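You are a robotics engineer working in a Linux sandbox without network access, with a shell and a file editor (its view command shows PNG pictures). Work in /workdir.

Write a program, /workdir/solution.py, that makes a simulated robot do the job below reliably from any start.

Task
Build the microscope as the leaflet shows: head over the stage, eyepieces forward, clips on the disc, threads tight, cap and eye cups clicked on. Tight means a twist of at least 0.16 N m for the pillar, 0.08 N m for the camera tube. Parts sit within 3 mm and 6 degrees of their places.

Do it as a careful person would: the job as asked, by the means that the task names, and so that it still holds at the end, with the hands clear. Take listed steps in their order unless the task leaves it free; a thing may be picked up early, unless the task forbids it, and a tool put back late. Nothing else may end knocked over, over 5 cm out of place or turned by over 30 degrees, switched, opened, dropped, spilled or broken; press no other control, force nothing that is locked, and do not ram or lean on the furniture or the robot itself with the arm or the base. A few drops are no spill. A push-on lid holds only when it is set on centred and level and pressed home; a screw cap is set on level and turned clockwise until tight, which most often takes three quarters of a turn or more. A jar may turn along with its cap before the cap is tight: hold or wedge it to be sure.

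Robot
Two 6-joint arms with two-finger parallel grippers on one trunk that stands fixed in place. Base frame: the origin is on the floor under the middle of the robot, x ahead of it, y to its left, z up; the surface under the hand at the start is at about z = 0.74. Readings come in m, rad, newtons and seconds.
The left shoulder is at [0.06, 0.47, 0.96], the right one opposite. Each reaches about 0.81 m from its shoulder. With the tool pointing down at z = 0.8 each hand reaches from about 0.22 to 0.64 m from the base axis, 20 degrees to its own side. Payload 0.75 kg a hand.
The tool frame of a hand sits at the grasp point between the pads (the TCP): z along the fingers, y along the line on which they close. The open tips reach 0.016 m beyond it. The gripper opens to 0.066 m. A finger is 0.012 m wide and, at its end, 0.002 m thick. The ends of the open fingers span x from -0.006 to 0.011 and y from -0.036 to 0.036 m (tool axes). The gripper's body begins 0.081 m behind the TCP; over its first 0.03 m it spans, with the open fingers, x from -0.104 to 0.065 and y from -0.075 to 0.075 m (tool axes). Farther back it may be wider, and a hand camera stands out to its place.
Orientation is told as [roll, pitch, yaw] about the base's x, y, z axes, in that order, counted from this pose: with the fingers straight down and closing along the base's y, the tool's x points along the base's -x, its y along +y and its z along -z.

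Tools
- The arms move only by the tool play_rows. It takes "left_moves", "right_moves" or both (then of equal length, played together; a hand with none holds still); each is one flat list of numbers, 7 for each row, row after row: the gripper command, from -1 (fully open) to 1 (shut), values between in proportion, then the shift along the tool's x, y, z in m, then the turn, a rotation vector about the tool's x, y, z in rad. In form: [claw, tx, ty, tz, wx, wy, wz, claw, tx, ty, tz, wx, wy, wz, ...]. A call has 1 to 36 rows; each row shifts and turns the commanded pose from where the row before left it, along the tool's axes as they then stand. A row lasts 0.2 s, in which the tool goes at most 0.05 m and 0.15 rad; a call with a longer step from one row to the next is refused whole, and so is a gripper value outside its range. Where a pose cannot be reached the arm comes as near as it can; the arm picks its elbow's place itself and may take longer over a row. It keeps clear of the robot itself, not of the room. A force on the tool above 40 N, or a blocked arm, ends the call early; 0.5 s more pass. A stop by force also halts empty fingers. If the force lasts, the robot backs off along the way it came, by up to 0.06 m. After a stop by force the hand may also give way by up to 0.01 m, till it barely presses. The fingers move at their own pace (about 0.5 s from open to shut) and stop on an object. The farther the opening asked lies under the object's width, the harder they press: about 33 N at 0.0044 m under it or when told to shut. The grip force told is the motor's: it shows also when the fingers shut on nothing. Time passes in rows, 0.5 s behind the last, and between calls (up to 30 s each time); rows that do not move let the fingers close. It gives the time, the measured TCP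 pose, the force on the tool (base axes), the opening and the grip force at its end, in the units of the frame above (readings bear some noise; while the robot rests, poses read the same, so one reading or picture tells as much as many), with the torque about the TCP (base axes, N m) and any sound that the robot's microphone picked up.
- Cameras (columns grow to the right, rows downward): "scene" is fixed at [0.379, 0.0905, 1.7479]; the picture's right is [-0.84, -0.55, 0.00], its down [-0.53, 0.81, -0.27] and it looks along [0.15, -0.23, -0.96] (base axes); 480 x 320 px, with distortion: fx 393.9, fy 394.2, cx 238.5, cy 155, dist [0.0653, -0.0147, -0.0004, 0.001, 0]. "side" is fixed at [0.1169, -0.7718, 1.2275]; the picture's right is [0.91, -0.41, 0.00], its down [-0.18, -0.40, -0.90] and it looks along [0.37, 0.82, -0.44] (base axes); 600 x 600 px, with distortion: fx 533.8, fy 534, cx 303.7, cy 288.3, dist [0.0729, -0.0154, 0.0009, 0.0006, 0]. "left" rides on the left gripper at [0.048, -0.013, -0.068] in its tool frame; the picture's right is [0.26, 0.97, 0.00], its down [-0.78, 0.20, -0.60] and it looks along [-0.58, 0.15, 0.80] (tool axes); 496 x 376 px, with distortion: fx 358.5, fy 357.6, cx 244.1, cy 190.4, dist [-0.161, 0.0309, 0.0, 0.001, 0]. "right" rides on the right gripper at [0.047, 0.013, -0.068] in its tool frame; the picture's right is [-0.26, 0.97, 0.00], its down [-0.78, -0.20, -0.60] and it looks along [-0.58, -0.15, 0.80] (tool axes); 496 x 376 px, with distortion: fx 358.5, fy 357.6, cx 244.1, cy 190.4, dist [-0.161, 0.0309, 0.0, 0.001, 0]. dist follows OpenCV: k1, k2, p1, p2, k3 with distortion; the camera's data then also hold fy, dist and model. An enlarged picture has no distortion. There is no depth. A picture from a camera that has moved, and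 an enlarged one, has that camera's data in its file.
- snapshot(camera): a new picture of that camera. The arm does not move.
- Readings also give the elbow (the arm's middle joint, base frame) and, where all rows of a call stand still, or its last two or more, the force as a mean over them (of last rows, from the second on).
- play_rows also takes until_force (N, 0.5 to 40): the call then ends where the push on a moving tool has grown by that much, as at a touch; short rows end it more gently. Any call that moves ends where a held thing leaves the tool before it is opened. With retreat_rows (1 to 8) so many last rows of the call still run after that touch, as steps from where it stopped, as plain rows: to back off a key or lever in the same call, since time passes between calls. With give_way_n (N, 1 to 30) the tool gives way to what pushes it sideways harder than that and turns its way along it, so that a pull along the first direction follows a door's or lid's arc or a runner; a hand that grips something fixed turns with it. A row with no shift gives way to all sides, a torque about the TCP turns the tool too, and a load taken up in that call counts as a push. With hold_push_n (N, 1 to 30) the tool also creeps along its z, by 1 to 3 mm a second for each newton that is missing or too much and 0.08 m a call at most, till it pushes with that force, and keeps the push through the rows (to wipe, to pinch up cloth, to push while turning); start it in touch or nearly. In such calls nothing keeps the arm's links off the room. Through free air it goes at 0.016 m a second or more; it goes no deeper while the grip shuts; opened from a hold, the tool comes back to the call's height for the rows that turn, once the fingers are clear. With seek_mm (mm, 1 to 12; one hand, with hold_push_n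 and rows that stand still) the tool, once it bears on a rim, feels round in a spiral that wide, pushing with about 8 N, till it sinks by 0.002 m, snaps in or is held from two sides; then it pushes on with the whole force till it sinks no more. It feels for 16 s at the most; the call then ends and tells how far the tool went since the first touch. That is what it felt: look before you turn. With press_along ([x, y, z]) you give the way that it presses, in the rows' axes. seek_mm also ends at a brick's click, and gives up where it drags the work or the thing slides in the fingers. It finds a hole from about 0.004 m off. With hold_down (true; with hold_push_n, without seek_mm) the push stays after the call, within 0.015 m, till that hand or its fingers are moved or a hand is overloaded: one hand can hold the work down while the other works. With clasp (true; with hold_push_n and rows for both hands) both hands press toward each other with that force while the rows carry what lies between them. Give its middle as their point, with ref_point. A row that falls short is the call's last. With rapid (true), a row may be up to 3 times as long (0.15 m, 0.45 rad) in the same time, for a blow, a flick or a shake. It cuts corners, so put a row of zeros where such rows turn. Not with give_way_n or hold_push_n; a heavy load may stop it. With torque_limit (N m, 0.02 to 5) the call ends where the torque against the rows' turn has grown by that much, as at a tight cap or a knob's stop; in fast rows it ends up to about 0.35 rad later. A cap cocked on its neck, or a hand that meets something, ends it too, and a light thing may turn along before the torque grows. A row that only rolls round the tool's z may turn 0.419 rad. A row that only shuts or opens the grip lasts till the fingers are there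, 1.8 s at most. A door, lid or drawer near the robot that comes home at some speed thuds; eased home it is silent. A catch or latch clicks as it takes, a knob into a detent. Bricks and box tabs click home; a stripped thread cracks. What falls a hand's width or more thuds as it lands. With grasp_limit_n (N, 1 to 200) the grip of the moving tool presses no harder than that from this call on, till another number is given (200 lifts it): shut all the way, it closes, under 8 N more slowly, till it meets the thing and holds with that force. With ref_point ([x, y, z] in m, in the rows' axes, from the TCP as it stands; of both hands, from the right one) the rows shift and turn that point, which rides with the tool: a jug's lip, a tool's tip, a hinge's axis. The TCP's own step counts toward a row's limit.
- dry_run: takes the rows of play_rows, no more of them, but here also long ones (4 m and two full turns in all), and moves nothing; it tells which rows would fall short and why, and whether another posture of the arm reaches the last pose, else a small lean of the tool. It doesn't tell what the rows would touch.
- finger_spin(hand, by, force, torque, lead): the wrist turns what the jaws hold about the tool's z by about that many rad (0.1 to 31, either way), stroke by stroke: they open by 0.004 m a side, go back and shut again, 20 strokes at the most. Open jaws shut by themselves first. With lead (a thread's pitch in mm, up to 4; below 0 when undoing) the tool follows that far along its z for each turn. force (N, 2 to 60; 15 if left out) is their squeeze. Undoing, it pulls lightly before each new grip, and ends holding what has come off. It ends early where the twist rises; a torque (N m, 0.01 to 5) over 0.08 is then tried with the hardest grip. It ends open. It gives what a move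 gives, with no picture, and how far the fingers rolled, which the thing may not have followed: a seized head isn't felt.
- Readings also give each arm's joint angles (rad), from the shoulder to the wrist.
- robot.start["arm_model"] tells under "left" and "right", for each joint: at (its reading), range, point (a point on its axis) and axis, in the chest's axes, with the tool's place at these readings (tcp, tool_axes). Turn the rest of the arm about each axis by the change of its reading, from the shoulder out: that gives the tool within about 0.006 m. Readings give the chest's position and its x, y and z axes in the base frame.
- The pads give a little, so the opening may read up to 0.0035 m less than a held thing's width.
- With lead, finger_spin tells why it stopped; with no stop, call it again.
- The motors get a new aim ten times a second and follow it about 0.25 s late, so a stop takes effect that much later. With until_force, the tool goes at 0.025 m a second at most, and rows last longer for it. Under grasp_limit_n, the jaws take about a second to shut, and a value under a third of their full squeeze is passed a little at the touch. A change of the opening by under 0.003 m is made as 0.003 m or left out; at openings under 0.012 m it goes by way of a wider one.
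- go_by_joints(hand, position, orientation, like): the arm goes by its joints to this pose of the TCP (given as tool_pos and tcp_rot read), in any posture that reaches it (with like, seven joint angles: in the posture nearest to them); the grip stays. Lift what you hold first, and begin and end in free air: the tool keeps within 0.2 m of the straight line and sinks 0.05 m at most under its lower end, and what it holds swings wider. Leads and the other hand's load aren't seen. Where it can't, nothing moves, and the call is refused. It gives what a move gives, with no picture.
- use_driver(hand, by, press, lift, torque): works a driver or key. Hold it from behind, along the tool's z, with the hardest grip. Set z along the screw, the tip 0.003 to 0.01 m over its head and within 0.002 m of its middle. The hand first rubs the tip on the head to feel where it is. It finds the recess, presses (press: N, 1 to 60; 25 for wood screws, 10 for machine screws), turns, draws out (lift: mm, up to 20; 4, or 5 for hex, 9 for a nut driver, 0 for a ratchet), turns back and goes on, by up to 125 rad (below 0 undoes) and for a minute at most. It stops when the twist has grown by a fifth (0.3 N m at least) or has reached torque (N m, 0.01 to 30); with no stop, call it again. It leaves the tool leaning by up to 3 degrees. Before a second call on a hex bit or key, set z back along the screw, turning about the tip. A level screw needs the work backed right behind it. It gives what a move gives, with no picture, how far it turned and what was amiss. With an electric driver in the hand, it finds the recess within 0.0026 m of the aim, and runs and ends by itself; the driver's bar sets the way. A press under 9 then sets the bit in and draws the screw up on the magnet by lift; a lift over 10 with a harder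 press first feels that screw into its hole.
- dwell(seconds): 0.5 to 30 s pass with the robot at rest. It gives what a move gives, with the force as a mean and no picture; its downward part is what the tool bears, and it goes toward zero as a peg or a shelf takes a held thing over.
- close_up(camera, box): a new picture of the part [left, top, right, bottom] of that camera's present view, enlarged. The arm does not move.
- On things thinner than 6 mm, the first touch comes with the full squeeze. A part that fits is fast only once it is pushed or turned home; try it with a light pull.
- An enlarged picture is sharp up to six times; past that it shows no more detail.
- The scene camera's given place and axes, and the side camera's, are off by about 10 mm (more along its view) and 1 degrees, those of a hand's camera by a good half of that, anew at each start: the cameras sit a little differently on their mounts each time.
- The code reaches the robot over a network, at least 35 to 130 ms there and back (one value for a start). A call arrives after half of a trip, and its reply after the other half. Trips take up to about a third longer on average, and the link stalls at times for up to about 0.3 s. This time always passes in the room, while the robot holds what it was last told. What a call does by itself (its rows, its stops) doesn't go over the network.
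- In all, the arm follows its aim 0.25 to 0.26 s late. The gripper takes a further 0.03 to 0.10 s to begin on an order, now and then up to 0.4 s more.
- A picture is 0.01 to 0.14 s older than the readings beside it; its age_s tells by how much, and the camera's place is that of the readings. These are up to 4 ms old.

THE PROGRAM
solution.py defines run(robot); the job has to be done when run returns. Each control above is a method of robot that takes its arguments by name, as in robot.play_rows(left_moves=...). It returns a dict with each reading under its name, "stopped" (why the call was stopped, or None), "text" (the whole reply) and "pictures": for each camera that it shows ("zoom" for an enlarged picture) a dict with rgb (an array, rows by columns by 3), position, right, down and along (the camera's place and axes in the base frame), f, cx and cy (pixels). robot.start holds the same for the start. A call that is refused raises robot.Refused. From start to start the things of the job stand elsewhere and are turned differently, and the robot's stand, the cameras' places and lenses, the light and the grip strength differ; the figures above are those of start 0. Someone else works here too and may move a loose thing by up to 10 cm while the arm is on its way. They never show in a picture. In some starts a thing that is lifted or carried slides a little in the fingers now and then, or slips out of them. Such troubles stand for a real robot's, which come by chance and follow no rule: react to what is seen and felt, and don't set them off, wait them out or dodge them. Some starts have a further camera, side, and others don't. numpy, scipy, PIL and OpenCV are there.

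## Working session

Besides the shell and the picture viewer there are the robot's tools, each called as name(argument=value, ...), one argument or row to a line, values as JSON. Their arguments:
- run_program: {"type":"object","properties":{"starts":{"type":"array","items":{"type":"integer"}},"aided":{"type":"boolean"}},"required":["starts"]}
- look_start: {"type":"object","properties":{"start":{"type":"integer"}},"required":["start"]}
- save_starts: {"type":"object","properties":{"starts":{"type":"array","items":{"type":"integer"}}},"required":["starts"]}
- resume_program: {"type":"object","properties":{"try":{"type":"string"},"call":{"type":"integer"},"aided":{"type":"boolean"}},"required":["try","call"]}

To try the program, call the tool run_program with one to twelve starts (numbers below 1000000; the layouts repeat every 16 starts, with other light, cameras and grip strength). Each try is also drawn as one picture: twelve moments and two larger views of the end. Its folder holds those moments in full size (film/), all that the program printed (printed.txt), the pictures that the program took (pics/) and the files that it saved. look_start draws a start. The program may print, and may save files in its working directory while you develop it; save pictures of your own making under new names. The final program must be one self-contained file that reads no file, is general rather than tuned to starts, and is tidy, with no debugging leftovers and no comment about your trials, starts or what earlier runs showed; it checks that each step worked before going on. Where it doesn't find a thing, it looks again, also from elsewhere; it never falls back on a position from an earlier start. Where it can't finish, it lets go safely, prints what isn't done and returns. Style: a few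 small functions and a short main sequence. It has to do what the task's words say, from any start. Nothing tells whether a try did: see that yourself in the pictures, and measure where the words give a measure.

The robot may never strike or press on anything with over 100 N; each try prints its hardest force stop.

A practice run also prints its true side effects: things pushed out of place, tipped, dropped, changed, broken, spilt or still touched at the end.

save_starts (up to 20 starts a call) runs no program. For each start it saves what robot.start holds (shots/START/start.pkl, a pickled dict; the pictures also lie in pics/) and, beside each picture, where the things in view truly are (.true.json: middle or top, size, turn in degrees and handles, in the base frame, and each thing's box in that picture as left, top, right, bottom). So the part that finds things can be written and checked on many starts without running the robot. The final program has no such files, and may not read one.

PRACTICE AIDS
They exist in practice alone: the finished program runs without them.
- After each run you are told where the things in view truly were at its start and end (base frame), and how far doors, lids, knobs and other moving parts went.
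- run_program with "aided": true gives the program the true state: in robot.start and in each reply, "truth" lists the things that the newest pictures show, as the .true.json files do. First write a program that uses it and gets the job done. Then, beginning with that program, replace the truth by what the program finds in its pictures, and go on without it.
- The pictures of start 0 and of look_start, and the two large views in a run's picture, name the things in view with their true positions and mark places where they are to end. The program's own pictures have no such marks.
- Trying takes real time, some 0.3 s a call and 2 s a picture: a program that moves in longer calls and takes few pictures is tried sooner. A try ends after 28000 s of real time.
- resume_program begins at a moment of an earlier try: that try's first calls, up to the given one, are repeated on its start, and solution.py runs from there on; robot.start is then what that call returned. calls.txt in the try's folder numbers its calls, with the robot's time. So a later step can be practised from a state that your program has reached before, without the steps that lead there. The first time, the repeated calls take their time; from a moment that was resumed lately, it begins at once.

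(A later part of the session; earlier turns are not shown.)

```bash
cd /workdir; cat src/h_handle.py
```

```text
# ---------------------------------------------------------------- picking up and setting down

STANDING = [0.02, 0.02, 0.0015, 0.004, 0.004, 0.2]
ANY_WAY = list(np.radians(np.arange(0, 360, 15)))
PADS = 0.012 * UP


class Grip:
    """How a part is taken: the points between the pads (best first), the width there, the squeeze and the ways the hand may head."""

    def __init__(self, points, width, force, headings=None, tilts=range(0, 70, 10)):
        self.points, self.width, self.force = np.array(points) / 1000, width / 1000, force
        self.headings, self.tilts = headings, np.radians(tilts)
        self.opening = min(OPEN, self.width + 0.018)

    def poses(self):
        """Tool poses in the part's frame, each with a cost for its point, the hand's tilt and its camera's slant."""
        for (rank, point), heading, tilt in itertools.product(enumerate(self.points), self.headings or [0], self.tilts):
            for roll, slant in ((0, tilt + 0.63), (np.pi, abs(tilt - 0.63)))[:1 + (tilt > 0)]:
                yield 0.3 * rank + 0.5 * (1 - np.cos(tilt)) + (slant / 1.2) ** 4, tool(point, heading, tilt, roll) @ frame(-PADS)


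class Way:
    """A hand, its grasp (the tool's pose in the part's frame) and the side to which its wrist has to stay wound, if any."""

    def __init__(self, arm, cost, grasp, wound=0):
        self.arm, self.cost, self.grasp, self.wound = arm, cost, grasp, wound


GRIPS = {
    "disc": Grip([(0, 0, 8.5)], 56, 15),
    "clip": Grip([(0, 0, 17)], 13, 30, ANY_WAY),
    "pillar": Grip([(0, 0, 72), (0, 0, 98), (0, 0, 120), (0, 0, 150)], 25, 35, tilts=range(40, 95, 10)),
    "collar": Grip([(0, 0, 8)], 38, 15, tilts=range(30, 70, 10)),
    "arm": Grip([(-1, 0, 42)], 40, 40, [0], range(20, 70, 5)),
    "cap": Grip([(0, 0, 8)], 26, 25),
    "head": Grip([(12, 0, 70), (17, 0, 72)], 57.8, 40, [0], range(0, 30, 5)),
    "tube": Grip([(0, 0, 32)], 30, 20),
    "camera": Grip([(0, 0, 36)], 40, 25),
    "eyepiece": Grip([(0, 0, 28)], 30, 25),
    "cup": Grip([(0, 0, 13)], 33.2, 0),
}
DRAG = Grip([(19, 0, 75), (19, 0, 80), (22, 0, 83)], 57.8, 40, [0], range(20, 45, 5))
TWISTS = {
    "pillar": Grip([(0, 0, 70)], 28, 200, tilts=range(30, 91, 10)),
    "tube": Grip([(0, 0, 20), (0, 0, 32)], 30, 200, tilts=range(30, 91, 10)),
    "head": Grip([(0, 0, 9), (0, 0, 13)], 49.6, 200, tilts=range(70, 91, 5)),
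}


def spins(T, free):
    return [T @ yawed((0, 0, 0), a) for a in ANY_WAY] if free else [T]


class Station:
    """A place where a part is taken or left: its possible poses, how high it rises above them, and a pose it swings on to."""

    def __init__(self, room, thing, poses, rise, spared, taking=False, swing=None):
        self.room, self.thing, self.poses, self.rise, self.spared = room, thing, poses, rise, spared
        self.taking, self.swing = taking, swing
        self.known = {}

    def rate(self, way):
        """The cost of the easiest pose for this hand and grasp, and that pose."""
        if way not in self.known:
            arm, grip, ranked, best = way.arm, GRIPS[self.thing.kind], [], (np.inf, None)
            for T in self.poses:
                postures = [arm.joints(T @ way.grasp)]
                if strain(postures[0]) < 8 and way.wound * (postures[0][3] + postures[0][5]) > -1.2:
                    near = [shifted(T, self.rise * T[:3, 2]) @ way.grasp] + [T @ way.grasp @ frame(-back * UP) for back in (0.02, 0.04, 0.06)]
                    if self.swing is not None:
                        near += [moved(T, twist(np.eye(4), inv(T) @ self.swing) * share) @ way.grasp for share in (0.33, 0.67, 1)]
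                    postures += [arm.joints(U) for U in near]
                    if max(map(strain, postures)) < 8 and max(abs(q - postures[0]).max() for q in postures) < 1.2:
                        toil = max(0, arm.overload(postures[0], self.thing))
                        if toil < 1.15 or not self.taking or self.thing.kind == "head":
                            ranked.append((max(map(strain, postures)) + toil * (1 + self.taking), T, postures))
            gap = grip.opening if self.taking else grip.width + 0.008
            for cost, T, postures in sorted(ranked, key=lambda option: option[0]):
                if cost < best[0]:
                    itself = [Thing(self.thing.kind, T)] * self.taking
                    space = min(self.room.clearance(arm, q, gap, self.room.but(self.thing) + itself, self.spared + itself) for q in postures)
                    if space > 0.003 and cost + 0.006 / space < best[0]:
                        best = cost + 0.006 / space, T
            self.known[way] = best
        return self.known[way]


def stand(room, thing, T, taking):
    """The station for a part that stands at T, on the table or in its holder."""
    return Station(room, thing, spins(T, thing.kind in ROUND), 0.03, [t for t in room.things if t.kind in HOLDERS], taking)


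def best_way(ways, start, end, bound=12):
    """The cheapest way from one station to another, with its cost."""
    best = bound, None
    for way in ways:
        if way.cost < best[0] and way.cost + end.rate(way)[0] < best[0]:
            best = min(best, (way.cost + end.rate(way)[0] + 0.4 * start.rate(way)[0], way), key=lambda option: option[0])
    return best


def spots(room, thing):
    """Free places on the table for a part."""
    rng, others = np.random.default_rng(thing.tries), room.but(thing)
    heading = turn_of(room.one("base").T[:3, :3])[2]
    for _ in range(1500):
        T = yawed((rng.uniform(0.26, 0.68), rng.uniform(room.right_edge, room.left_edge), TABLE), heading + rng.uniform(-1.3, 1.3))
        points = put(thing.mesh.coarse, T)
        if points[:, 1].min() > room.right_edge - 0.02 and room.space(points + 0.02 * UP, np.zeros(len(points)), []) > 0.015 \
                and min(t.mesh.tree.query(put(points, inv(t.T)), distance_upper_bound=0.02)[0].min() for t in others) > 0.02:
            yield T


def ways_to_take(room, thing, grip):
    """The cheapest come first; after a failure, others get their chance."""
    rng = np.random.default_rng(thing.tries)
    return sorted((Way(arm, cost + rng.uniform(0, 0.4 * (thing.tries - 1)), grasp, wound) for cost, grasp in grip.poses()
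                   for arm in room.arms for wound in ((1, -1) if heavy(thing) else (0,))), key=lambda way: way.cost)


def plan(room, thing, goal):
    """The way to take a part and the station to bring it to: the goal, or a spot where it can be taken anew."""
    ways, start = ways_to_take(room, thing, GRIPS[thing.kind]), stand(room, thing, thing.T, True)
    cost, way = best_way(ways, start, goal)
    best = cost, way, goal
    if cost > 4.5:
        first, last = (sorted(ways, key=lambda way: way.cost + station.rate(way)[0])[:30] for station in (start, goal))
        easy = [way for way in ways if way.arm is last[0].arm][:12]
        for T in itertools.islice(spots(room, thing), 60):
            there, spot = stand(room, thing, T, True), stand(room, thing, T, False)
            onward = best_way(last, there, goal, best[0] - 1.5)[0]
            if onward > 8 and goal.rate(last[0])[0] < 8 and thing.kind == "arm":
                onward = min(onward, 8 + 0.3 * min(there.rate(way)[0] for way in easy))
            if onward < best[0] - 1.5:
                cost, way = best_way(first, start, spot, min(9, (best[0] - onward - 0.7) / 0.3))
                if way is not None:
                    best = onward + max(1.5, 0.7 + 0.3 * cost), way, spot
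    if best[1] is None:
        raise Trouble(f"no hand can bring the {thing.kind} to its place")
    thing.T = start.rate(best[1])[1]
    return best[1:]


def unspun(kind, spread):
    """A round thing's turn about its axis does not show."""
    return [*spread[:5], 1e-4 if kind in ROUND else spread[5]]


def locate(room, arm, thing, view, spread=STANDING, span=0.012, guesses=()):
    """Corrects a thing's pose from a picture; gives the share of its outline that was found."""
    starts = [inv(view.T) @ T for T in (thing.T, *guesses)]
    T, quality = search(view, thing.mesh, starts, unspun(thing.kind, spread), room.scene(view, arm, thing), span)
    if quality > 0.3:
        thing.move_to(view.T @ T)
    return quality


def check_hold(room, arm, view, spread=(0.001, 0.001, 0.001, 0.01, 0.01, 0.02)):
    """Corrects the held part's pose in the hand from a picture, also where it has slid or swivelled; tells whether it was seen."""
    kind, mesh, camera, down = arm.held.kind, arm.held.mesh, inv(arm.mount), -UP @ arm.pose()[:3, :3] * [1, 0, 1]
    others, prior = [(fingers(arm.gap), camera)], camera @ arm.hold
    T, quality = search(view, mesh, [prior], unspun(kind, spread), others, 0.002)
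    if quality < 0.8:
        above = ((PADS - put(mesh.v, arm.hold)) @ down).max()
        starts = [camera @ frame(PADS + sunk * down, rot([0, a, 0])) @ frame(-PADS) @ arm.hold
                  for sunk in np.arange(0, np.clip(above + 0.004, 0.006, 0.045), 0.005) for a in np.radians(range(-42, 43, 6))]
        starts = sorted(starts, key=lambda start: -slide(view, mesh, start, 9, others)[1])[:6]
        slid = search(view, mesh, starts, unspun(kind, [0.003] * 3 + [0.05, 0.05, 0.1]), others, 0.004)
        if slid[1] > max(quality + 0.1, 0.4):
            T, quality = slid
    seen = quality > (0.45 if kind == "cup" else 0.3)
    if seen:
        arm.hold = arm.mount @ T
    return seen


def haul(room, arm):
    """Slides a part that is too heavy to be raised so far out along the table, toward the shoulder."""
    start, ways = arm.pose(), []
    inward = (arm.shoulder - start[:3, 3]) * [1, 1, 0]
    load = put(arm.held.mesh.coarse, arm.hold)
    load = load[put(load, start)[:, 2] > TABLE + 0.02]
    for a in np.radians(range(-50, 51, 10)):
        space = 0.02
        for length in np.arange(0.01, 0.2, 0.01):
            T = shifted(start, length * rot(a * UP) @ inward / np.linalg.norm(inward) + 0.002 * UP)
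            q = arm.joints(T)
            if q is None:
                break
            space = min(space, room.clearance(arm, q, load=load) + 0.1 * length)
            if arm.overload(q, arm.held) < 0:
                ways.append((space - 0.03 * length, T))
                break
    if ways:
        arm.line(max(ways, key=lambda way: way[0])[1], pace=0.005)


def reach_for(room, arm, thing, grasp, grip, marks, spread):
    """Puts the open fingers round a thing, guided by the first of the marks that is seen: the thing itself or what it rides on."""
    back, play = lambda distance: thing.T @ grasp @ frame(-distance * UP), (grip.opening - grip.width) / 2
    arm.open()
    room.travel(arm, arm.posture(back(0.06)))
    view, ahead, entry = arm.look(), back(0)[:3, 2], 0.024 * (play < 0.0045)
    mark = next((mark for mark in marks if locate(room, arm, mark, view, spread) > 0.35), None)
    if mark is None:
        thing.match = np.inf
        raise Trouble(f"the {thing.kind} is not where it was")
    for _ in range(3):
        arm.run_up(back(entry), ahead, 0.028 - entry / 2, 0.2)
        locate(room, arm, mark, arm.look(), np.minimum(spread, [0.002, 0.002, 0.001, 0.004, 0.004, 0.04]), 0.002)
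        arm.open(grip.opening)
        miss = arm.feed(back(entry), pace=0.002)
        if abs(miss @ back(0)[:3, 1]) < play / 2 and np.linalg.norm(miss) < 0.005:
            break
    if entry:
        arm.slant(back(0), ahead, 0)
        miss = arm.feed(back(0), pace=0.002)
    if miss @ ahead > 0.006:
        raise Trouble(f"the fingers did not get round the {thing.kind}")


def close_on(arm, thing, grip):
    if grip.force:
        arm.shut(grip.force)
    else:
        arm.open(grip.width + 0.005)
        arm.open(grip.width)
    if not -0.006 < arm.gap - grip.width < 0.004:
        raise Trouble(f"the fingers did not get hold of the {thing.kind}")


def take(room, arm, thing, grasp, spread=STANDING):
    """Closes the fingers on a part, which they centre between them."""
    grip = GRIPS[thing.kind]
    reach_for(room, arm, thing, grasp, grip, [thing], spread)
    before = arm.pose()
    close_on(arm, thing, grip)
    arm.held, arm.hold, thing.match = thing, inv(before) @ thing.T, np.inf
    arm.hold[1, 3] -= put(PADS, arm.hold @ grasp)[1]
    thing.join(None)


def drag_near(room, head):
    """Where the head stands too far out for a grip that can carry it, drags it nearer by its top edge."""
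    start = stand(room, head, head.T, True)
    firm, weak = (best_way(ways_to_take(room, head, grip), start, start, 15)[1] for grip in (GRIPS["head"], DRAG))
    if weak is not None and (firm is None or start.rate(firm)[0] > 7):
        room.park(room.other(weak.arm))
        take(room, weak.arm, head, weak.grasp)
        haul(room, weak.arm)
        let_go(weak.arm)


def pick(room, arm, thing, grasp):
    """Takes a part and lifts it till it is seen to hang clear."""
    take(room, arm, thing, grasp)
    if thing.kind == "head" and arm.overload(arm.q, thing) > 0.15:
        haul(room, arm)
    short = lambda: (thing.T - arm.pose() @ arm.hold)[2, 3] + 0.03
    for _ in range(3):
        arm.lift(max(short(), 0.012))
        seen = check_hold(room, arm, arm.look(), [0.002] * 3 + [0.02, 0.02, 0.05])
        if seen and short() < 0.012:
            return
    raise arm.loss() if thing.kind == "cup" and not seen else Trouble(f"the {thing.kind} does not hang right in the hand")


def in_sight(room, arm, q, thing):
    """The points of a thing's outline that the hand's camera would see at these joint readings."""
    view = copy.copy(arm.last_view)
    view.T = arm.pose(q) @ arm.mount
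    return put(outline(view, thing.mesh, inv(view.T) @ thing.T, room.scene(view, arm, thing), 2000)[0], thing.T)


def go_and_look(room, arm, *things):
    """A picture from where the empty hand sees these things well."""
    points = np.concatenate([put(thing.mesh.v, thing.T) for thing in things])
    middle, distance = (points.min(0) + points.max(0)) / 2, 0.13 + 0.4 * np.linalg.norm(np.ptp(points, axis=0))
    found = list(itertools.islice(sights(room, arm, middle, distance, distance + 0.05, 0.03), 20))
    if not found:
        raise Trouble(f"the {things[0].kind} cannot be looked at")
    room.park(room.other(arm))
    room.travel(arm, max(found, key=lambda q: np.prod([len(in_sight(room, arm, q, thing)) for thing in things]) / (6 + strain(q))))
    return arm.look()


def best_sight(room, arm, pose, target, mouth):
    """A posture near the tool pose from which the hand's load leaves most of the target's mouth in sight."""
    found, load = [], put(arm.held.mesh.coarse, arm.hold)
    for step in itertools.product((0, -0.04, 0.04), (0, -0.045, 0.045), (-0.02, -0.05)):
        q = arm.joints(shifted(pose @ frame(step), max(0, 0.005 - (pose[:3, :3] @ step)[2]) * UP))
        if strain(q) < 4 and room.clearance(arm, q, load=load) > 0.008:
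            seen = in_sight(room, arm, q, target)
            found.append((np.exp(-np.linalg.norm(seen - mouth, axis=1) / 0.04).sum() * (1 - 4 * np.linalg.norm(step)), q))
    if not found:
        raise Trouble(f"the {target.kind} cannot be looked at")
    return max(found, key=lambda sight: sight[0])[1]


def come_down(room, arm, goal, direction, distance):
    """Travels to the upper end of the course to a tool pose and goes down it to this distance."""
    room.travel(arm, arm.posture(shifted(goal, -(distance + 0.01) * arm.slant(goal, direction))), 0.015)
    arm.run_up(goal, direction, distance)


def let_go(arm):
    """Opens the fingers and draws them back as far as they can."""
    if arm.held is not None:
        arm.held.move_to(arm.pose() @ arm.hold)
    arm.held = None
    arm.open(min(OPEN, arm.gap + 0.017))
    for back in (0.055, 0.04, 0.025):
        with contextlib.suppress(Trouble):
            return arm.line(arm.pose() @ frame(-back * UP), pace=0.008)


def set_down(room, arm, T):
    """Leaves the held part standing on the table."""
    thing = arm.held
    come_down(room, arm, T @ inv(arm.hold), -UP, 0.018)
    check_hold(room, arm, arm.look())
    arm.run_up(T @ inv(arm.hold), -UP, 0.01)
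    arm.feed(T @ inv(arm.hold), arm.hold[:3, 3], 0.002, 0.002)
    arm.drive(-UP, 0.008, 2)
    let_go(arm)
    thing.T = frame([*thing.T[:2, 3], T[2, 3]], T[:3, :3])
```

```bash
cd /workdir; cat src/i_build.py src/j_main.py
```

```text
# ---------------------------------------------------------------- the steps of the leaflet

class Step:
    """A part's seat on its target (mm), how deep it goes in, by how much it may seem to stay short, and the push that it may take."""

    def __init__(self, name, kind, target, seat, depth, short, force, swings=False, clicks=False, thread=0):
        self.name, self.kind, self.target, self.seat = name, kind, target, frame(seat[:3, 3] / 1000, seat[:3, :3])
        self.depth, self.short, self.thread = depth / 1000, short / 1000, thread / 1000
        self.force, self.swings, self.clicks = force, swings, clicks
        self.spread = [0.003, 0.003, 0.002] + ([0.004, 0.004, 0.01] if target.kind in ("base", "pillar") else [0.02, 0.02, 0.03])
        self.thing, self.done, self.twists = None, False, []

    def place(self):
        return self.target.T @ self.seat


def nearest_first(room, thing):
    return sorted(room.arms, key=lambda arm: np.linalg.norm(thing.T[:3, 3] - arm.shoulder))


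def leaflet(room):
    """The steps in their order; the focus arm is left swung toward the hand that has to bring the heavy head."""
    base, pillar, arm, head, tube = map(room.one, ("base", "pillar", "arm", "head", "tube"))
    yield Step("stage disc", "disc", base, at(-28, 0, 22), 3, 4.5, 3)
    for name, side in (("left", 1), ("right", -1)):
        yield Step(name + " stage clip", "clip", base, at(-28, 56 * side, 23, (0, 0, -90 * side)), 8, 3, 5)
    yield Step("pillar", "pillar", base, at(72, 0, 27), 12, 2.5, 5, thread=5)
    yield Step("stop collar", "collar", pillar, at(z=85), 86, 5, 6)
    toward_hand = -20 * np.sign(nearest_first(room, base)[0].shoulder[1])
    yield Step("focus arm", "arm", pillar, at(z=99, turn=(0, 0, toward_hand)), 72, 4, 11, swings=True)
    yield Step("pillar cap", "cap", pillar, at(z=171), 7, 4.3, 5, clicks=True)
    yield Step("head", "head", arm, at(-100, 0, -28), 46, 4, 10, swings=True)
    yield Step("camera tube", "tube", head, at(15.3, 0, 91.1), 8.5, 1, 4, thread=3)
    yield Step("camera", "camera", tube, at(z=26), 18, 3, 8)
    for name, side in (("left", 1), ("right", -1)):
        yield Step(name + " eyepiece", "eyepiece", head, ocular(side) @ at(z=-19), 19, 3, 8)
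    for name, eyepiece in zip(("left", "right"), [thing for thing in head.riders if thing.kind == "eyepiece"]):
        yield Step(name + " eye cup", "cup", eyepiece, at(z=35), 8, 4.3, 5, clicks=True)


def find_target(room, arm, step, view):
    if locate(room, arm, step.target, view, step.spread, 0.008) < 0.3:
        raise Trouble(f"the {step.target.kind} is not where it was")


def fetch(room, step):
    """Takes a part for this step, by way of a spot on the table where need be; gives the arm and the seat as it is to be entered."""
    thing, seat = step.thing, step.place()
    poses = [seat @ yawed((0, 0, 0), a) for a in np.radians(range(-48, 49, 8))] if step.swings else spins(seat, thing.kind in ROUND)
    goal = Station(room, thing, poses, step.depth + 0.028, [step.target], swing=seat if step.kind == "arm" else None)
    for _ in range(4):
        if thing.kind == "head":
            drag_near(room, thing)
        way, station = plan(room, thing, goal)
        room.park(room.other(way.arm))
        if station is goal and thing.kind == "head":
            find_target(room, way.arm, step, go_and_look(room, way.arm, step.target))
        pick(room, way.arm, thing, way.grasp)
        if station is goal:
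            spin = inv(seat) @ goal.rate(way)[1]
            way.arm.hold = way.arm.hold @ (np.eye(4) if step.swings else inv(spin))
            return way.arm, step.seat @ (spin if step.swings else np.eye(4))
        set_down(room, way.arm, station.rate(way)[1])
    raise Trouble(f"no hand can bring the {thing.kind} to its place")


def steeper(direction):
    """A slanted push is made more upright, lest it turn the head."""
    return (direction - UP) / np.linalg.norm(direction - UP)


def enter(room, arm, step, seat):
    """Brings the held part in line with its seat, by sight, and lowers it till it is held up."""
    target, top = step.target, step.depth
    goal = lambda rise: target.T @ seat @ frame(rise * UP) @ inv(arm.hold)
    if step.kind != "head":
        room.travel(arm, best_sight(room, arm, goal(top + 0.01), target, put(top * UP, target.T @ seat)), 0.02)
        view = arm.look()
        check_hold(room, arm, view)
        find_target(room, arm, step, view)
    axis = (target.T @ seat)[:3, 2]
    height = lambda: (arm.pose() - goal(0))[:3, 3] @ axis
    come_down(room, arm, goal(top), -axis, 0.015)
    for tries in range(5):
        arm.feed(goal(top), arm.hold[:3, 3], 0.007)
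        if step.kind == "cup":
            arm.shut(40)
        view = arm.look()
        if not check_hold(room, arm, view):
            raise arm.loss() if arm.gap < 0.003 else Trouble(f"the {step.kind} does not hang right in the hand")
        locate(room, arm, target, view, np.minimum(step.spread, [0.001] * 3 + [0.003] * 2 + [0.005]), 0.002)
        miss, heard = arm.feed(goal(top), arm.hold[:3, 3]), arm.sounds
        if np.linalg.norm(np.cross(miss, axis)) < 0.0012 + 0.0002 * tries:
            left = height() - step.thread
            arm.drive(-axis, left + 0.001 - 0.002 * step.clicks, step.force, goal(0), left - step.short)
            if arm.sounds > heard or height() - step.thread < step.short:
                if step.clicks and arm.sounds == heard:
                    arm.drive(steeper(-axis), height() + 0.004, 26)
                step.done = arm.sounds > heard
                return
            arm.line(shifted(arm.pose(), (top - height()) * axis), pace=0.005)
        arm.run_up(goal(top), -axis, 0.015)
    raise Trouble(f"the {step.kind} does not go in")


def swing(arm, final):
    """Turns the held part about its seat."""
    T = arm.pose() @ arm.hold
    turn = twist(np.eye(4), inv(T) @ final) * [1, 1, 0, 1, 1, 1]
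    arm.line(*[moved(T, turn * share) @ inv(arm.hold) for share in np.linspace(0, 1, 8)[1:]])


def offset(room, arm, step):
    """Looks at the part on its target, if need be from elsewhere; gives its shift and turn from the seat."""
    thing, (_, _, left, _, _, turn) = step.thing, twist(np.eye(4), inv(step.place()) @ step.thing.T)
    for elsewhere in (False, True):
        view = go_and_look(room, arm, thing) if elsewhere else arm.look()
        locate(room, arm, step.target, view, np.minimum(step.spread, 0.002 + 0.01 * (np.arange(6) > 2)), 0.004)
        thing.T, *guesses = [step.place() @ yawed(rise * UP, turn) for rise in (np.clip(left, 0, step.depth), *np.linspace(0, step.depth, 4))]
        if locate(room, arm, thing, view, [0.0015, 0.0015, 0.003, 0.03, 0.03, 0.1], 0.004, guesses) > 0.35:
            return twist(np.eye(4), inv(step.place()) @ thing.T)
    raise Trouble(f"the {step.kind} is not on its seat")


def press(room, step):
    """Pushes a part home with the shut fingertips."""
    thing, options = step.thing, []
    top, gap = thing.mesh.v[:, 2].max() * UP, 0.026 if thing.kind == "cup" else 0.002
    tilts = np.radians((0, 5) if thing.kind == "cup" else range(0, 60, 10))
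    for arm, tilt, heading, roll in itertools.product(room.arms, tilts, ANY_WAY, (0, np.pi)):
        touch = tool(top, heading, tilt, roll) @ frame([-0.005 * np.cos(roll) * (tilt > 0.1), 0, -0.016])
        postures = [arm.joints(thing.T @ frame(rise * UP) @ touch) for rise in (-0.008, 0.03)]
        if max(map(strain, postures)) < 5:
            options.append((max(map(strain, postures)) + (tilt + 0.63 * np.cos(roll)) ** 2 + tilt ** 2, arm, touch, postures))
    for _, arm, touch, postures in sorted(options, key=lambda option: option[0]):
        if min(room.clearance(arm, q, gap, room.but(thing, step.target)) for q in postures) > 0.006:
            break
    else:
        raise Trouble(f"no hand can press the {thing.kind}")
    room.park(room.other(arm))
    arm.open(gap)
    room.travel(arm, postures[1], 0.02)
    locate(room, arm, thing, arm.look(), [0.003] * 3 + [0.01, 0.01, 1e-4], 0.008)
    axis, heard = thing.T[:3, 2], arm.sounds
    arm.run_up(thing.T @ touch, -axis, 0.012)
    arm.feed(thing.T @ touch, 0.016 * UP, 0.001)
    arm.drive(steeper(-axis), 0.025, 30)
    arm.line(shifted(arm.pose(), 0.03 * axis), pace=0.008)
    arm.open()
    arm.line(arm.pose() @ frame(-0.02 * UP))
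    if arm.sounds == heard and offset(room, arm, step)[2] > 0.0015:
        raise Trouble(f"the {thing.kind} does not click")


def stroke(room, thing, arms):
    """The hand, the grasp and the clockwise run of headings with which an upright part is best turned."""
    grip, options = TWISTS[thing.kind], []
    for arm, point, tilt, roll in itertools.product(arms, grip.points, grip.tilts, (0, np.pi)):
        grasp, run = tool(point, 0, tilt, roll) @ frame(-0.008 * UP), []
        for a in np.arctan2(*(thing.T[:3, 3] - arm.shoulder)[1::-1]) + np.radians(range(120, -121, -8)):
            postures = [arm.joints(yawed(thing.T[:3, 3], a) @ grasp @ frame(-back * UP)) for back in (0, 0.06)]
            if max(map(strain, postures)) > 4 or min(room.clearance(arm, q, grip.opening, spared=[thing, thing.parent], alone=len(arms) > 1)
                                                     for q in postures) < 0.004:
                run = []
                continue
            run = (run[-8:] if run and abs(postures[0] - run[-1][1]).max() < 0.45 else []) + [(a, postures[0])]
            options.append((len(run) + 2 * tilt - max(strain(q) for _, q in run), arm, grasp, [a for a, _ in run]))
    if not options or len(max(options, key=lambda option: option[0])[3]) < 4:
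        raise Trouble(f"no hand can turn the {thing.kind}")
    return max(options, key=lambda option: option[0])[1:]


def reach_round(room, arm, thing, grasp, heading):
    """Puts the open fingers round a fitted part; what the part stands on is the better guide where the camera can see it."""
    marks = [thing] if thing.kind == "head" or thing.kind == "pillar" and grasp[2, 0] < 0 else [thing.parent, thing]
    spread = [0.004, 0.004, 0.002] + ([0.004, 0.004, 0.02] if thing.kind == "pillar" else [0.02, 0.02, 0.06])
    reach_for(room, arm, thing, inv(thing.T) @ yawed(thing.T[:3, 3], heading) @ grasp, TWISTS[thing.kind], marks, spread)


def screw(room, step, arms):
    """Turns a part down its thread, stroke by stroke, till the twist has risen and the fingers slip on it."""
    thing, grip = step.thing, TWISTS[step.kind]
    arm, grasp, run = stroke(room, thing, arms)
    hand, middle = lambda a: yawed(thing.T[:3, 3], a) @ grasp, len(run) // 2
    if len(arms) > 1:
        room.park(room.other(arm))
    reach_round(room, arm, thing, grasp, run[middle])
    twists, tight, strokes = step.twists, 0, 0
    while tight < 2 and strokes * (run[0] - run[-1]) < 10 * np.pi:
        arm.line(*map(hand, run[middle::-1]), pace=0.03)
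        close_on(arm, thing, grip)
        arm.line(*map(hand, run[1:]), pace=0.03)
        twists.append((arm.torque + np.cross((arm.pose() - thing.T)[:3, 3], arm.force))[2])
        strokes, tight = strokes + 1, tight + 1 if len(twists) > 4 and twists[-1] > np.median(twists) + 0.09 else 0
        arm.open(grip.opening)
        arm.line(*map(hand, run[:middle - 1:-1]), pace=0.03)
        locate(room, arm, step.target, arm.look(), np.minimum(step.spread, 0.003) * [1, 1, 0.3, 1, 1, 15], 0.006)
    let_go(arm)
    thing.T = step.place()
    if tight < 2:
        raise Trouble(f"the {step.kind} did not get tight")
    return arm


def screw_on_head(room, step):
    """Screws with the nearer hand while the other one keeps the head from turning along."""
    head = step.target
    turner, holder = nearest_first(room, head)
    room.park(turner)
    _, grasp, run = stroke(room, head, [holder])
    reach_round(room, holder, head, grasp, np.median(run))
    close_on(holder, head, TWISTS["head"])
    room.park(screw(room, step, [turner]))
    let_go(holder)
    return holder


def turn_head(room, arm, swivel, turn):
    """Swivels the head round the pillar by one angle and, as far as one stroke goes, turns it about its own axis by another."""
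    head, pivot, across = room.one("head"), room.one("pillar").T[:3, 3], room.one("base").T[:3, 1]
    _, grasp, run = stroke(room, head, [arm])
    turn = np.clip(turn, run[-1] - run[0], run[0] - run[-1])
    reach_round(room, arm, head, grasp, np.median(run) - turn / 2)
    close_on(arm, head, TWISTS["head"])
    hold = inv(arm.pose()) @ shifted(head.T, arm.pose()[:3, 1] * ((arm.pose() - head.T)[:3, 3] @ arm.pose()[:3, 1]))
    path = [frame(pivot + rot(share * swivel * UP) @ (head.T[:3, 3] - pivot), rot(share * turn * UP) @ head.T[:3, :3]) @ inv(hold)
            for share in (0.25, 0.5, 0.75, 1)]
    arm.line(*path, pace=0.005)
    aim = path[-1]
    for _ in range(5):
        lag = (path[-1] - arm.pose())[:3, 3] @ across
        if abs(lag) < 0.0004:
            break
        aim = shifted(aim, 0.8 * lag * across)
        arm.line(aim)
    head.move_to(arm.pose() @ hold)
    let_go(arm)


def straighten(room, slack):
    """Turns the head and the focus arm till the head stands over the stage with its eyepieces forward."""
    base, bracket, head = map(room.one, ("base", "arm", "head"))
    arm = nearest_first(room, head)[0]
    for tries in range(7):
        view = go_and_look(room, arm, head, base)
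        for thing, spread in ((base, [0.004, 0.004, 0.002, 0.004, 0.004, 0.02]), (head, [0.003, 0.006, 0.002, 0.02, 0.02, 0.1])):
            if locate(room, arm, thing, view, spread) < 0.4:
                raise Trouble(f"the {thing.kind} is not where it was")
        _, aside, *_, turn = twist(np.eye(4), inv(base.T) @ head.T)
        swivel = np.arcsin(np.clip(aside / 0.1, -1, 1))
        bracket.T = frame(bracket.T[:3, 3], base.T[:3, :3] @ rot(-swivel * UP))
        if abs(aside) < slack * (0.0008 + 0.0002 * tries) and abs(turn) < slack * (0.018 + 0.004 * tries):
            return
        turn_head(room, arm, swivel, -turn)
    raise Trouble("the head does not stay over the stage")


# ---------------------------------------------------------------- the whole job

def put_aside(room, arm):
    """Leaves what the hand holds standing on the table."""
    thing, way = arm.held, Way(arm, 0, inv(arm.hold))
    stations = [stand(room, thing, T, False) for T in itertools.islice(spots(room, thing), 40)]
    _, T = min((station.rate(way) for station in stations), key=lambda rated: rated[0], default=(0, None))
    if T is None:
        raise Trouble(f"there is no room to put the {thing.kind} down")
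    set_down(room, arm, T)


def hands_clear(room):
    """Empties both hands and takes them out of the way."""
    for arm in sorted(room.arms, key=lambda arm: -arm.reading[2, 3]):
        if arm.held is None and room.clearance(arm, arm.q) < 0.012:
            let_go(arm)
    for arm in sorted(room.arms, key=lambda arm: -arm.reading[2, 3]):
        if arm.held is not None:
            put_aside(room, arm)
        room.park(arm)


def fit_part(room, step):
    """Fetches the part and leaves it on its seat; where it does not sit right, it is taken again."""
    thing, (arm, seat) = step.thing, fetch(room, step)
    enter(room, arm, step, seat)
    for tries in range(4):
        grasp = inv(arm.hold)
        if step.kind == "arm" or tries and step.kind == "clip":
            swing(arm, step.place())
        let_go(arm)
        miss = offset(room, arm, step)
        seated = np.linalg.norm(miss[:2]) < 0.002 + 0.0003 * tries and miss[2] - step.thread < 0.0025 + 0.002 * step.clicks \
            and np.linalg.norm(miss[3:5]) < 0.07
        if step.done or seated and (step.kind != "clip" or abs(miss[5]) < 0.045 + 0.01 * tries):
            return thing.join(step.target)
        take(room, arm, thing, grasp, [0.002] * 3 + [0.03, 0.03, 0.1])
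        if not seated:
            arm.line(shifted(arm.pose(), (step.depth + 0.015 - miss[2]) * step.place()[:3, 2]), pace=0.005)
            enter(room, arm, step, seat)
    raise Trouble(f"the {step.kind} does not sit right")


def carry_out(room, step):
    """Does one step of the leaflet: fits its part, tightens it or presses it till it clicks, and keeps the head over the stage."""
    step.thing = step.thing or next(thing for thing in room.all(step.kind) if not thing.fitted)
    if not step.thing.fitted:
        review(room)
        step.thing.tries += 1
        fit_part(room, step)
    if step.kind == "pillar" and not step.done:
        screw(room, step, room.arms)
    elif step.kind == "tube" and not step.done:
        screw_on_head(room, step)
    elif step.clicks and not step.done:
        press(room, step)
    step.done = True
    if room.one("head").fitted:
        straighten(room, 1 if step.name == "right eye cup" else 2.5)


def set_up(room, arm):
    """Calibrates an arm, and makes sure that the base has stood still meanwhile."""
    base = room.one("base")
    review(room)
    before, arm.errors, arm.mount = base.T, np.zeros(18), arm.given_mount
    calibrate(room, arm)
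    room.park(arm)
    review(room)
    if np.linalg.norm(put(BASE_MARKS, before) - put(BASE_MARKS, base.T), axis=1).max() > 0.004:
        raise Trouble("the base has been moved")


def persist(room, name, action, subject):
    """Begins an action anew, with clear hands, whenever something goes amiss."""
    for _ in range(6):
        try:
            hands_clear(room)
            return action(room, subject)
        except (Trouble, room.robot.Refused) as trouble:
            print(f"{name}: {trouble}")
    raise Trouble(f"gave up at the {name}")


def wind_up(room):
    """Leaves the hands empty and clear; what cannot be put aside is lowered where it is."""
    for _ in range(3):
        with contextlib.suppress(Trouble, room.robot.Refused):
            return hands_clear(room)
        for arm in room.arms:
            if arm.held is not None:
                with contextlib.suppress(Trouble, room.robot.Refused):
                    arm.drive(-UP, 0.35, 2)
                    let_go(arm)


def run(robot):
    room, done = Room(robot), []
    try:
        for arm in room.arms:
            arm.jump(room.home(arm))
        survey(room)
        for arm in room.arms:
            persist(room, f"calibration of the {arm.name} arm", set_up, arm)
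        for step in leaflet(room):
            persist(room, step.name, carry_out, step)
            done.append(step.name)
        print("The microscope is built.")
    except (Trouble, robot.Refused) as trouble:
        print(f"Not finished: {trouble}. Only these steps are done: {', '.join(done) or 'none'}.")
    wind_up(room)
```

```bash
cd /workdir; cat dev/hook.py dev/m14.py dev/mk.sh dev/lg.sh dev/ev.sh dev/lib.py dev/ed.py dev/dry.py
```

```text
# ---- dev hooks
import re,pickle,time,base64,zlib
_run=run
np.set_printoptions(precision=2,suppress=True,linewidth=200)
NAME={'microscope base':'base','stage disc':'disc','stage clip':'clip','stop collar':'collar','focus arm':'arm','microscope head':'head','eyepiece':'eyepiece','microscope camera':'camera','pillar':'pillar','pillar cap':'cap','eye cup':'cup','camera tube':'tube','eyepiece rest':'rest'}
def true_pose(t):
    k=NAME[t['name']]; yaw=np.radians(t['yaw']+(0 if k=='clip' else 90)); R=rot([0,0,yaw])
    off={'clip':-0.0155,'arm':0.056,'head':0.0114}.get(k,0)
    p=np.array(t['centre'])+R@[off,0,0]; p[2]=t['foot_top_z'][0]
    return k,frame(p,R)
def true_things(truth):
    B=[true_pose(t) for t in truth if t['name'] in NAME]
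    for k,T in list(B):
        if k in('camera','pillar'): U=T.copy(); U[2,3]=0.74; B.append(({'camera':'cradle','pillar':'foot'}[k],U))
    return [Thing(k,T) for k,T in B]
class DEV: calls=0; n=0; fits=[]; log=None; clock=0; truth=None
def log(*a):
    if DEV.log is None: DEV.log=open('log.txt','w')
    print('[%d %.0fs]'%(DEV.calls,DEV.clock),*a,file=DEV.log,flush=True)
def mm(d): return np.round(np.array(d)*1000,1)
def tw(d): return np.round(np.array(d)*[1e3,1e3,1e3,57.3,57.3,57.3],1)
class Spy:
    Refused=None
    def __init__(s,r): s.r=r; s.start=r.start; s.Refused=r.Refused
    def __getattr__(s,k):
        f=getattr(s.r,k)
        def g(**kw):
            r=f(**kw); DEV.calls+=1; DEV.clock=r.get('clock',DEV.clock)
            if r.get('truth'): DEV.truth=r['truth']
            if r['stopped']: log('STOPPED',k,r['stopped'])
            for l in r['text'].split('\n'):
                if not re.match(r'(clock|(left|right)_[a-z_ ]+|chest [a-z]+):|.*joints allow|stops so far|stopped in',l) and k in('play_rows','dwell','finger_spin'): log('TEXT',l[:200])
            return r
        return g
def draw(view,scene,others=(),k=1,gam=0.6):
    im=cv2.resize((255*(view.rgb[:,:,::-1]/255.)**gam).astype(np.uint8),None,fx=k,fy=k,interpolation=cv2.INTER_CUBIC)
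    for i,(m,T) in enumerate(scene):
        P=outline(view,m,T,[*scene,*others],500)[0]
        for u,v in (view.pixels(put(P,T))+0.5)*k-0.5:
            u,v=int(round(u)),int(round(v)); im[v:v+k,u:u+k]=[(0,0,255),(0,255,0),(255,0,255),(255,255,0)][i%4]
    return im
def kind_of(m): return next((k for k,v in SHAPES.items() if v is m),'fingers')
_fit=fit
def fit(view,mesh,T,prior,spread,others=(),reaches=(8,6,4,3,2,2,1.5,1.5)):
    U,q=_fit(view,mesh,T,prior,spread,others,reaches)
    if not hasattr(view,'id') or view.owner!=id(view): view.id=DEV.n; DEV.n+=1; view.owner=id(view); view.fits={}; view.call=DEV.calls; DEV.fits.append(view)
    k=kind_of(mesh); view.fits[k]=(mesh,U,q,others,prior,spread)
    return U,q
_search=search
def search(view,mesh,starts,spread,others,span):
    old=getattr(view,'best',{}).get(kind_of(mesh)); T,q=_search(view,mesh,starts,spread,others,span)
    new=(mesh,T,q,others,starts[0],spread); view.best=getattr(view,'best',{})
    view.fits[kind_of(mesh)]=view.best[kind_of(mesh)]=new if old is None or q>old[2]+.08 else old
    return T,q
def dump():
    out=[]
    for v in DEV.fits:
        im=draw(v,[f[:2] for f in v.fits.values()],list(v.fits.values())[0][3])
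        cv2.putText(im,'%d c%d '%(v.id,v.call)+' '.join('%s %.2f'%(k,f[2]) for k,f in v.fits.items()),(3,12),0,0.45,(0,255,255),1)
        cv2.imwrite('v%03d.jpg'%v.id,im,[1,92])
        out.append(dict(id=v.id,call=v.call,rgb=cv2.imencode('.png',v.rgb)[1],T=v.T,f=v.f,c=v.centre,fits={k:(f[1],f[2],[(kind_of(m),T,m.v if kind_of(m)=='fingers' else None) for m,T in f[3]],f[4],f[5]) for k,f in v.fits.items()}))
    pickle.dump(out,open('views.pkl','wb'))
def checkpoint(room,name):
    idx=lambda t:None if t is None else room.things.index(t)
    st=dict(calls=DEV.calls,edges=(room.right_edge,room.left_edge,room.scene_error),things=[(t.kind,t.T,idx(t.parent),{k:v for k,v in t.__dict__.items() if k not in('kind','T','mesh','parent','riders')}) for t in room.things],
        arms=[({k:v for k,v in a.__dict__.items() if k not in('robot','held','reply','last_view')},idx(a.held)) for a in room.arms])
    pickle.dump(st,open('cp_%s.pkl'%name,'wb')); log('CHECKPOINT',name,'call',DEV.calls)
def restore(robot,blob):
    st=pickle.loads(zlib.decompress(base64.b64decode(blob))); room=Room.__new__(Room); room.robot=robot; DEV.calls=st['calls']; room.right_edge,room.left_edge,room.scene_error=(*st['edges'],0)[:3]
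    room.things=[Thing(k,T) for k,T,p,d in st['things']]
    for t,(k,T,p,d) in zip(room.things,st['things']):
        t.__dict__.update(d)
        if p is not None: t.join(room.things[p])
    room.arms=[]
    for d,h in st['arms']:
        a=Arm.__new__(Arm); a.__dict__.update(d); a.robot=robot; a.reply=dict(clock=0,stopped=None); a.last_view=View(dict(right=[1,0,0],down=[0,1,0],along=[0,0,1],position=[0,0,0],f=310,cx=247.5,cy=187,rgb=np.zeros((375,496,3),np.uint8))); a.held=None if h is None else room.things[h]; room.arms.append(a)
    return room
def truth(room):
    "fresh truth from the scene and side cameras"
    out={}
    for c in('scene','side'):
        if c in CAMS:
            for t in room.robot.snapshot(camera=c).get('truth',[]):
                if t['name'] in NAME: out.setdefault(next((k for k in out if k[0]==NAME[t['name']] and np.linalg.norm(np.subtract(k[1],t['centre']))<.004),(NAME[t['name']],tuple(t['centre']))),t)
    return list(out.values())
CAMS=('scene','side')
def run(robot):
    robot=Spy(robot)
    try: main(robot)
    except Exception as e:
        import traceback; log('CRASH',traceback.format_exc()); print('CRASH',repr(e))
    finally: dump()
_plan=plan
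def way_text(way,*Ts):
    g=way.grasp; qs=[way.arm.joints(T@g) for T in Ts]
    return '%s%d%s h%d '%(way.arm.name[0].upper(),round(np.degrees(np.arccos(-g[2,2]))),'^' if g[2,0]>.01 else '',np.degrees(np.arctan2(g[1,2],g[0,2])) if g[2,2]>-.999 else 999)+' '.join(str(np.degrees(q).round().astype(int)) for q in qs)
def plan(room,thing,goal):
    t=time.process_time(); way,st=_plan(room,thing,goal)
    log('plan',thing.kind,'direct' if st is goal else 'SPOT',way_text(way,thing.T,st.rate(way)[1]),'cost %.1f cpu %.1f'%(st.rate(way)[0],time.process_time()-t))
    return way,st
import builtins
def print(*a): log("PRINT",*a); builtins.print(*a)
def log(*a):
    if DEV.log is None: DEV.log=open('log.txt','w')
    builtins.print('[%d %.0fs]'%(DEV.calls,DEV.clock),*a,file=DEV.log,flush=True)
_overview=overview
def overview(room):
    v=_overview(room); cv2.imwrite('o%04d.jpg'%DEV.calls,v.rgb[:,:,::-1],[1,95]); v.id=-1; v.owner=id(v); v.fits={}
    pickle.dump(dict(T=v.T,f=v.f,c=v.centre,err=room.scene_error,truth=DEV.truth,things=[(t.kind,t.T,t.match,t.parent and room.things.index(t.parent)) for t in room.things]),open('o%04d.pkl'%DEV.calls,'wb')); return v
_find=find
def find(view,thing,*a):
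    T=thing.T.copy(); m=thing.match; r=_find(view,thing,*a)
    if T[0,3]>0: log('HUNT',thing.kind,'was %.2f'%m,r,mm(T[:3,3]),tw(twist(T,thing.T)))
    return r
_offset=offset
def offset(room,arm,step):
    m=_offset(room,arm,step); log('OFFSET',step.kind,tw(m)); return m
_close=close_on
def close_on(arm,thing,grip):
    if grip.force==200 and DEV.step is not None and DEV.step.twists: log(' stroke',len(DEV.step.twists),'%.2f'%DEV.step.twists[-1])
    return _close(arm,thing,grip)
_stroke=stroke
def stroke(room,thing,arms):
    arm,g,run=r=_stroke(room,thing,arms); log(' turn',thing.kind,arm.name,np.degrees(run[::len(run)-1]).round(),np.degrees(np.arccos(-g[2,2])).round(),'^'*int(g[2,0]>0)); return r
WANT=dict(disc=[(-28,0,22)],clip=[(-28,56,23),(-28,-56,23)],pillar=[(72,0,27)],collar=[(72,0,112)],arm=[(72,0,126)],cap=[(72,0,198)],head=[(-28,0,98)],tube=[(-12.7,0,189)],camera=[(-12.7,0,215)],
   eyepiece=[(-73,30,212),(-73,-30,212)],cup=[(-84,30,231),(-84,-30,231)])
def verdict(room,kinds):
    tr=truth(room) if DEV.truth else []; B=next((true_pose(t)[1] for t in tr if NAME[t['name']]=='base'),None); s=''
    for t in tr if B is not None else []:
        k,T=true_pose(t)
        if k in kinds and k in WANT:
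            if k in('eyepiece','cup'): T[:3,3]=t['centre']
            U=inv(B)@T; e=min((1000*U[:3,3]-w for w in WANT[k]),key=np.linalg.norm); y=np.degrees(turn_of(U[:3,:3])[2])
            s+=' %s(%.0f %.0f %.0f'%(k[:3],*e)+(' y%.0f'%(y if k!='clip' else abs(y)-90) if k not in ROUND else '')+(' t%d'%t['tilt'] if t['tilt']>2 else '')+')'
    return s.replace('-0 ','0 ').replace('-0)','0)')
_persist=persist
def persist(room,name,action,subject):
    log('==== STEP',name); DEV.step=subject if isinstance(subject,Step) else None; DEV.room=room
    _persist(room,name,action,subject)
    if DEV.step: log('TRUE',verdict(room,[subject.kind]+['head']*room.one('head').fitted),'twists',np.round(subject.twists[-4:],2))
    else: log('errors',np.degrees(subject.errors[:9]),mm(subject.errors[9:12]),tw(subject.errors[12:]),'dz',mm(room.scene_error))
    checkpoint(room,name.replace(' ','_'))
def main(robot):
    global CAMS
    CAMS=[c for c in CAMS if BLOB or c in robot.start['pictures']]; DEV.step=None
    if not BLOB: _run(robot)
    else:
        room=restore(robot,BLOB); robot.start=dict(robot.start,pictures=robot.snapshot(camera='scene')['pictures'])
        try:
          for step in leaflet(room):
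            if sum(t.kind==step.kind for t in step.target.riders)<1+step.name.startswith('right') and not(step.kind=='cup' and step.target.riders):
                persist(room,step.name,carry_out,step)
        except Trouble as e: print(e)
        wind_up(room)
    print('FINAL',verdict(DEV.room,WANT))
#!/bin/bash
# mk.sh main.py [checkpoint.pkl]
cd /workdir; cat src/*.py dev/hook.py dev/util.py > solution.py
if [ -n "$2" ]; then python - "$2" >> solution.py <<'P'
import sys,base64,zlib,pickle
b=open(sys.argv[1],'rb').read(); print('BLOB=%r'%base64.b64encode(zlib.compress(b))); print('call',pickle.loads(b)['calls'],file=sys.stderr)
P
else echo 'BLOB=None' >> solution.py; fi
cat dev/$1 >> solution.py; python -m py_compile solution.py
#!/bin/bash
# lg.sh run [from-pattern] : condensed log
f=$(ls -d /workdir/runs/$1* | head -1)/log.txt
sed -n "/${2:-.}/,\$p" $f | grep -v "run_up off\|^ *File\|^    \|CHECKPOINT" | sed 's/  */ /g; s/\[ /[/g' | cut -c1-${3:-150}
#!/bin/bash
# ev.sh run : key events of each start
for d in /workdir/runs/$1*; do echo "## $(basename $d)"; awk '/==== STEP/{s=$0; sub(/.*STEP /,"",s)} /PRINT|MOVED|STOPPED|TEXT|CRASH|^[A-Za-z]*Error|FINISHED|FINAL/{l=$0; gsub(/  +/," ",l); gsub(/; the commanded.*/,"",l); gsub(/play_rows stopped in /,"",l); if(l!~/heard: snap|^ *(raise|except)|Traceback/) print "  " substr(l,1,'${2:-120}') " <" s ">"}' $d/log.txt | uniq -f2; done
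import glob,sys
exec(''.join(open(f).read() for f in sorted(glob.glob('/workdir/src/*.py')))+open('/workdir/dev/hook.py').read())
def sub(p,a,b):
    s=open(p).read(); assert s.count(a)==1,(p,a,s.count(a)); open(p,'w').write(s.replace(a,b))
def between(p,a,b,new):
    s=open(p).read(); i=s.index(a); j=s.index(b,i) if b else len(s); open(p,'w').write(s[:i]+new+s[j:])
# kinematic dry run of the whole job with perfect sensing: python dev/dry.py layouts...
exec(open('/workdir/dev/cover.py').read().split("def setup")[0])
import builtins
OUT=[]
def log(*a): pass
def print(*a): OUT.append('!!'+' '.join(map(str,a)))
def setup(n):
    room=Room(Fake(n)); tr={}; room.robot.Refused=KeyError
    for f in glob.glob('/workdir/shots/%d/pics/*.true.json'%n):
        j=json.load(open(f)); j=j if isinstance(j,list) else j.get('things',j.get('truth'))
        for t in j:
            if t['name'] in NAME: tr[(t['name'],tuple(t['centre']))]=t
    room.things=true_things(tr.values())
    if not room.all('rest'):
        e=sorted(room.all('eyepiece')+room.all('clip'),key=lambda t:t.T[1,3]); d=(e[-1].T-e[0].T)[:3,3]; room.things.append(Thing('rest',yawed((*e[0].T[:2,3],.74),np.arctan2(-d[0],d[1]))@frame((0,.079,0))))
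    room.things=[t for t in room.things if t.kind not in('eyepiece','clip')]
    for k,p,h in HOLDERS['rest']: room.things.append(Thing(k,room.one('rest').T@yawed(p,h))); room.things[-1].join(room.one('rest'))
    room.one('pillar').join(room.one('foot')); room.one('camera').join(room.one('cradle'))
    room.left_edge=max(.18,room.one('head').T[1,3]+.055); room.right_edge=min(t.T[1,3] for t in room.things)
    for a in room.arms: a.q=room.home(a); a.reading=a.aim=a.pose(); a.reply=dict(clock=n,stopped=None)
    return room
def setq(s,q):
    if q is None: raise Trouble('dry: out of reach')
    s.q=q; s.reading=s.aim=s.pose(); s.reply['clock']+=1
def follow(s,path,**k):
    if s.held is not None and MASS.get(s.held.kind,0)>.2:
        lean=max(np.degrees(np.arccos(min(1,(s.pose(q)@s.hold)[2,2]))) for q in path); ov=max([s.overload(b,s.held) for a,b in zip([s.q]+path,path) if b[1]<a[1]-1e-4]+[-9])
        if lean>12: OUT.append('lean%d'%lean)
        if ov>.45: OUT.append('raise%.2f'%ov)
    setq(s,path[-1]); return True
Arm.follow=follow
def feed(s,goal,point=None,short=0,pace=0): setq(s,s.joints(shifted(goal,-short*s.course[0]))); return short*s.course[0]
def drive(s,d,depth,force,goal=None,shakes=0):
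    if force>=25: s.sounds+=1; return 0
    depth=min(depth,.002) if force==2 else depth-.001
    setq(s,s.joints(shifted(s.pose(),d*depth))); return depth
Arm.feed,Arm.drive,Arm.jump=feed,drive,lambda s,q:setq(s,q)
def _open(s,gap=OPEN): s.gap=gap
Arm.open=_open
Arm.shut=lambda s,force:None
def close_on(arm,thing,grip):
    arm.gap=grip.width; DEV.k=getattr(DEV,'k',0)+1 if grip.force==200 else 0; arm.torque=np.array([0,0,1.*(DEV.k>5)]); arm.force=np.zeros(3)
def look(s): v=copy.copy(s.last_view); v.T=s.pose()@s.mount; return v
Arm.look=look
def locate(*a,**k): return 1
def check_hold(*a,**k): return 1
def offset(room,arm,step):
    if step.kind!='head': step.thing.T=step.place()
    return np.zeros(6)
_th=turn_head
def turn_head(room,arm,a,b): OUT.append('turn(%d,%d)'%(np.degrees(a),np.degrees(b))); _th(room,arm,a,b)
def review(room): return []
def plan(room,thing,goal):
    way,st=_plan(room,thing,goal); a=way.arm; qs=a.joints(thing.T@way.grasp),a.joints(st.rate(way)[1]@way.grasp)
    OUT.append(way_text(way).split()[0]+('f' if abs(qs[0][3])>1.8 else '')+('F' if abs(qs[1][3])>1.8 else '')+('(%.1f)'%st.rate(way)[0] if st is goal else '>')
      +('[ov %.1f %.1f]'%tuple(a.overload(q,thing) for q in qs) if max(a.overload(q,thing) for q in qs)>0 else '')+('@%d,%d'%tuple(1000*put(PADS,way.grasp)[[0,2]]+.5) if len(GRIPS[thing.kind].points)>1 else ''))
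    return way,st
_haul=haul
def haul(room,arm):
    T=arm.pose(); _haul(room,arm); OUT.append('haul%d/t%d(%.0f)'%(1e3*np.linalg.norm((arm.pose()-T)[:3,3]),np.degrees(np.arccos(-T[2,2])),1e3*room.clearance(arm,arm.q,load=put(arm.held.mesh.coarse,arm.hold)[arm.held.mesh.coarse[:,2]>.02])))
def dry(n,only=None):
    room=setup(n); t0=time.time()
    for step in leaflet(room):
        OUT.append('| '+step.kind[:3]); DEV.k=0
        if only is None or step.kind in only:
            try: persist(room,step.name,carry_out,step); continue
            except Trouble as e: OUT.append('FAILED')
        for a in room.arms: a.held=None; a.gap=OPEN; setq(a,room.home(a))
        t=step.thing or next(t for t in room.all(step.kind) if not t.fitted); t.move_to(step.place()); t.join(step.target)
        if step.kind=='head': room.one('arm').move_to(room.one('pillar').T@frame((0,0,.099)))
        if OUT[-1]!='FAILED': OUT.pop()
    builtins.print(n,' '.join(OUT),'%.0fs'%(time.time()-t0),flush=True); OUT.clear()
if __name__=='__main__':
    only=[a for a in sys.argv[1:] if not a.isdigit()] or None
    for n in sys.argv[1:]:
        if n.isdigit(): dry(int(n),only)
```

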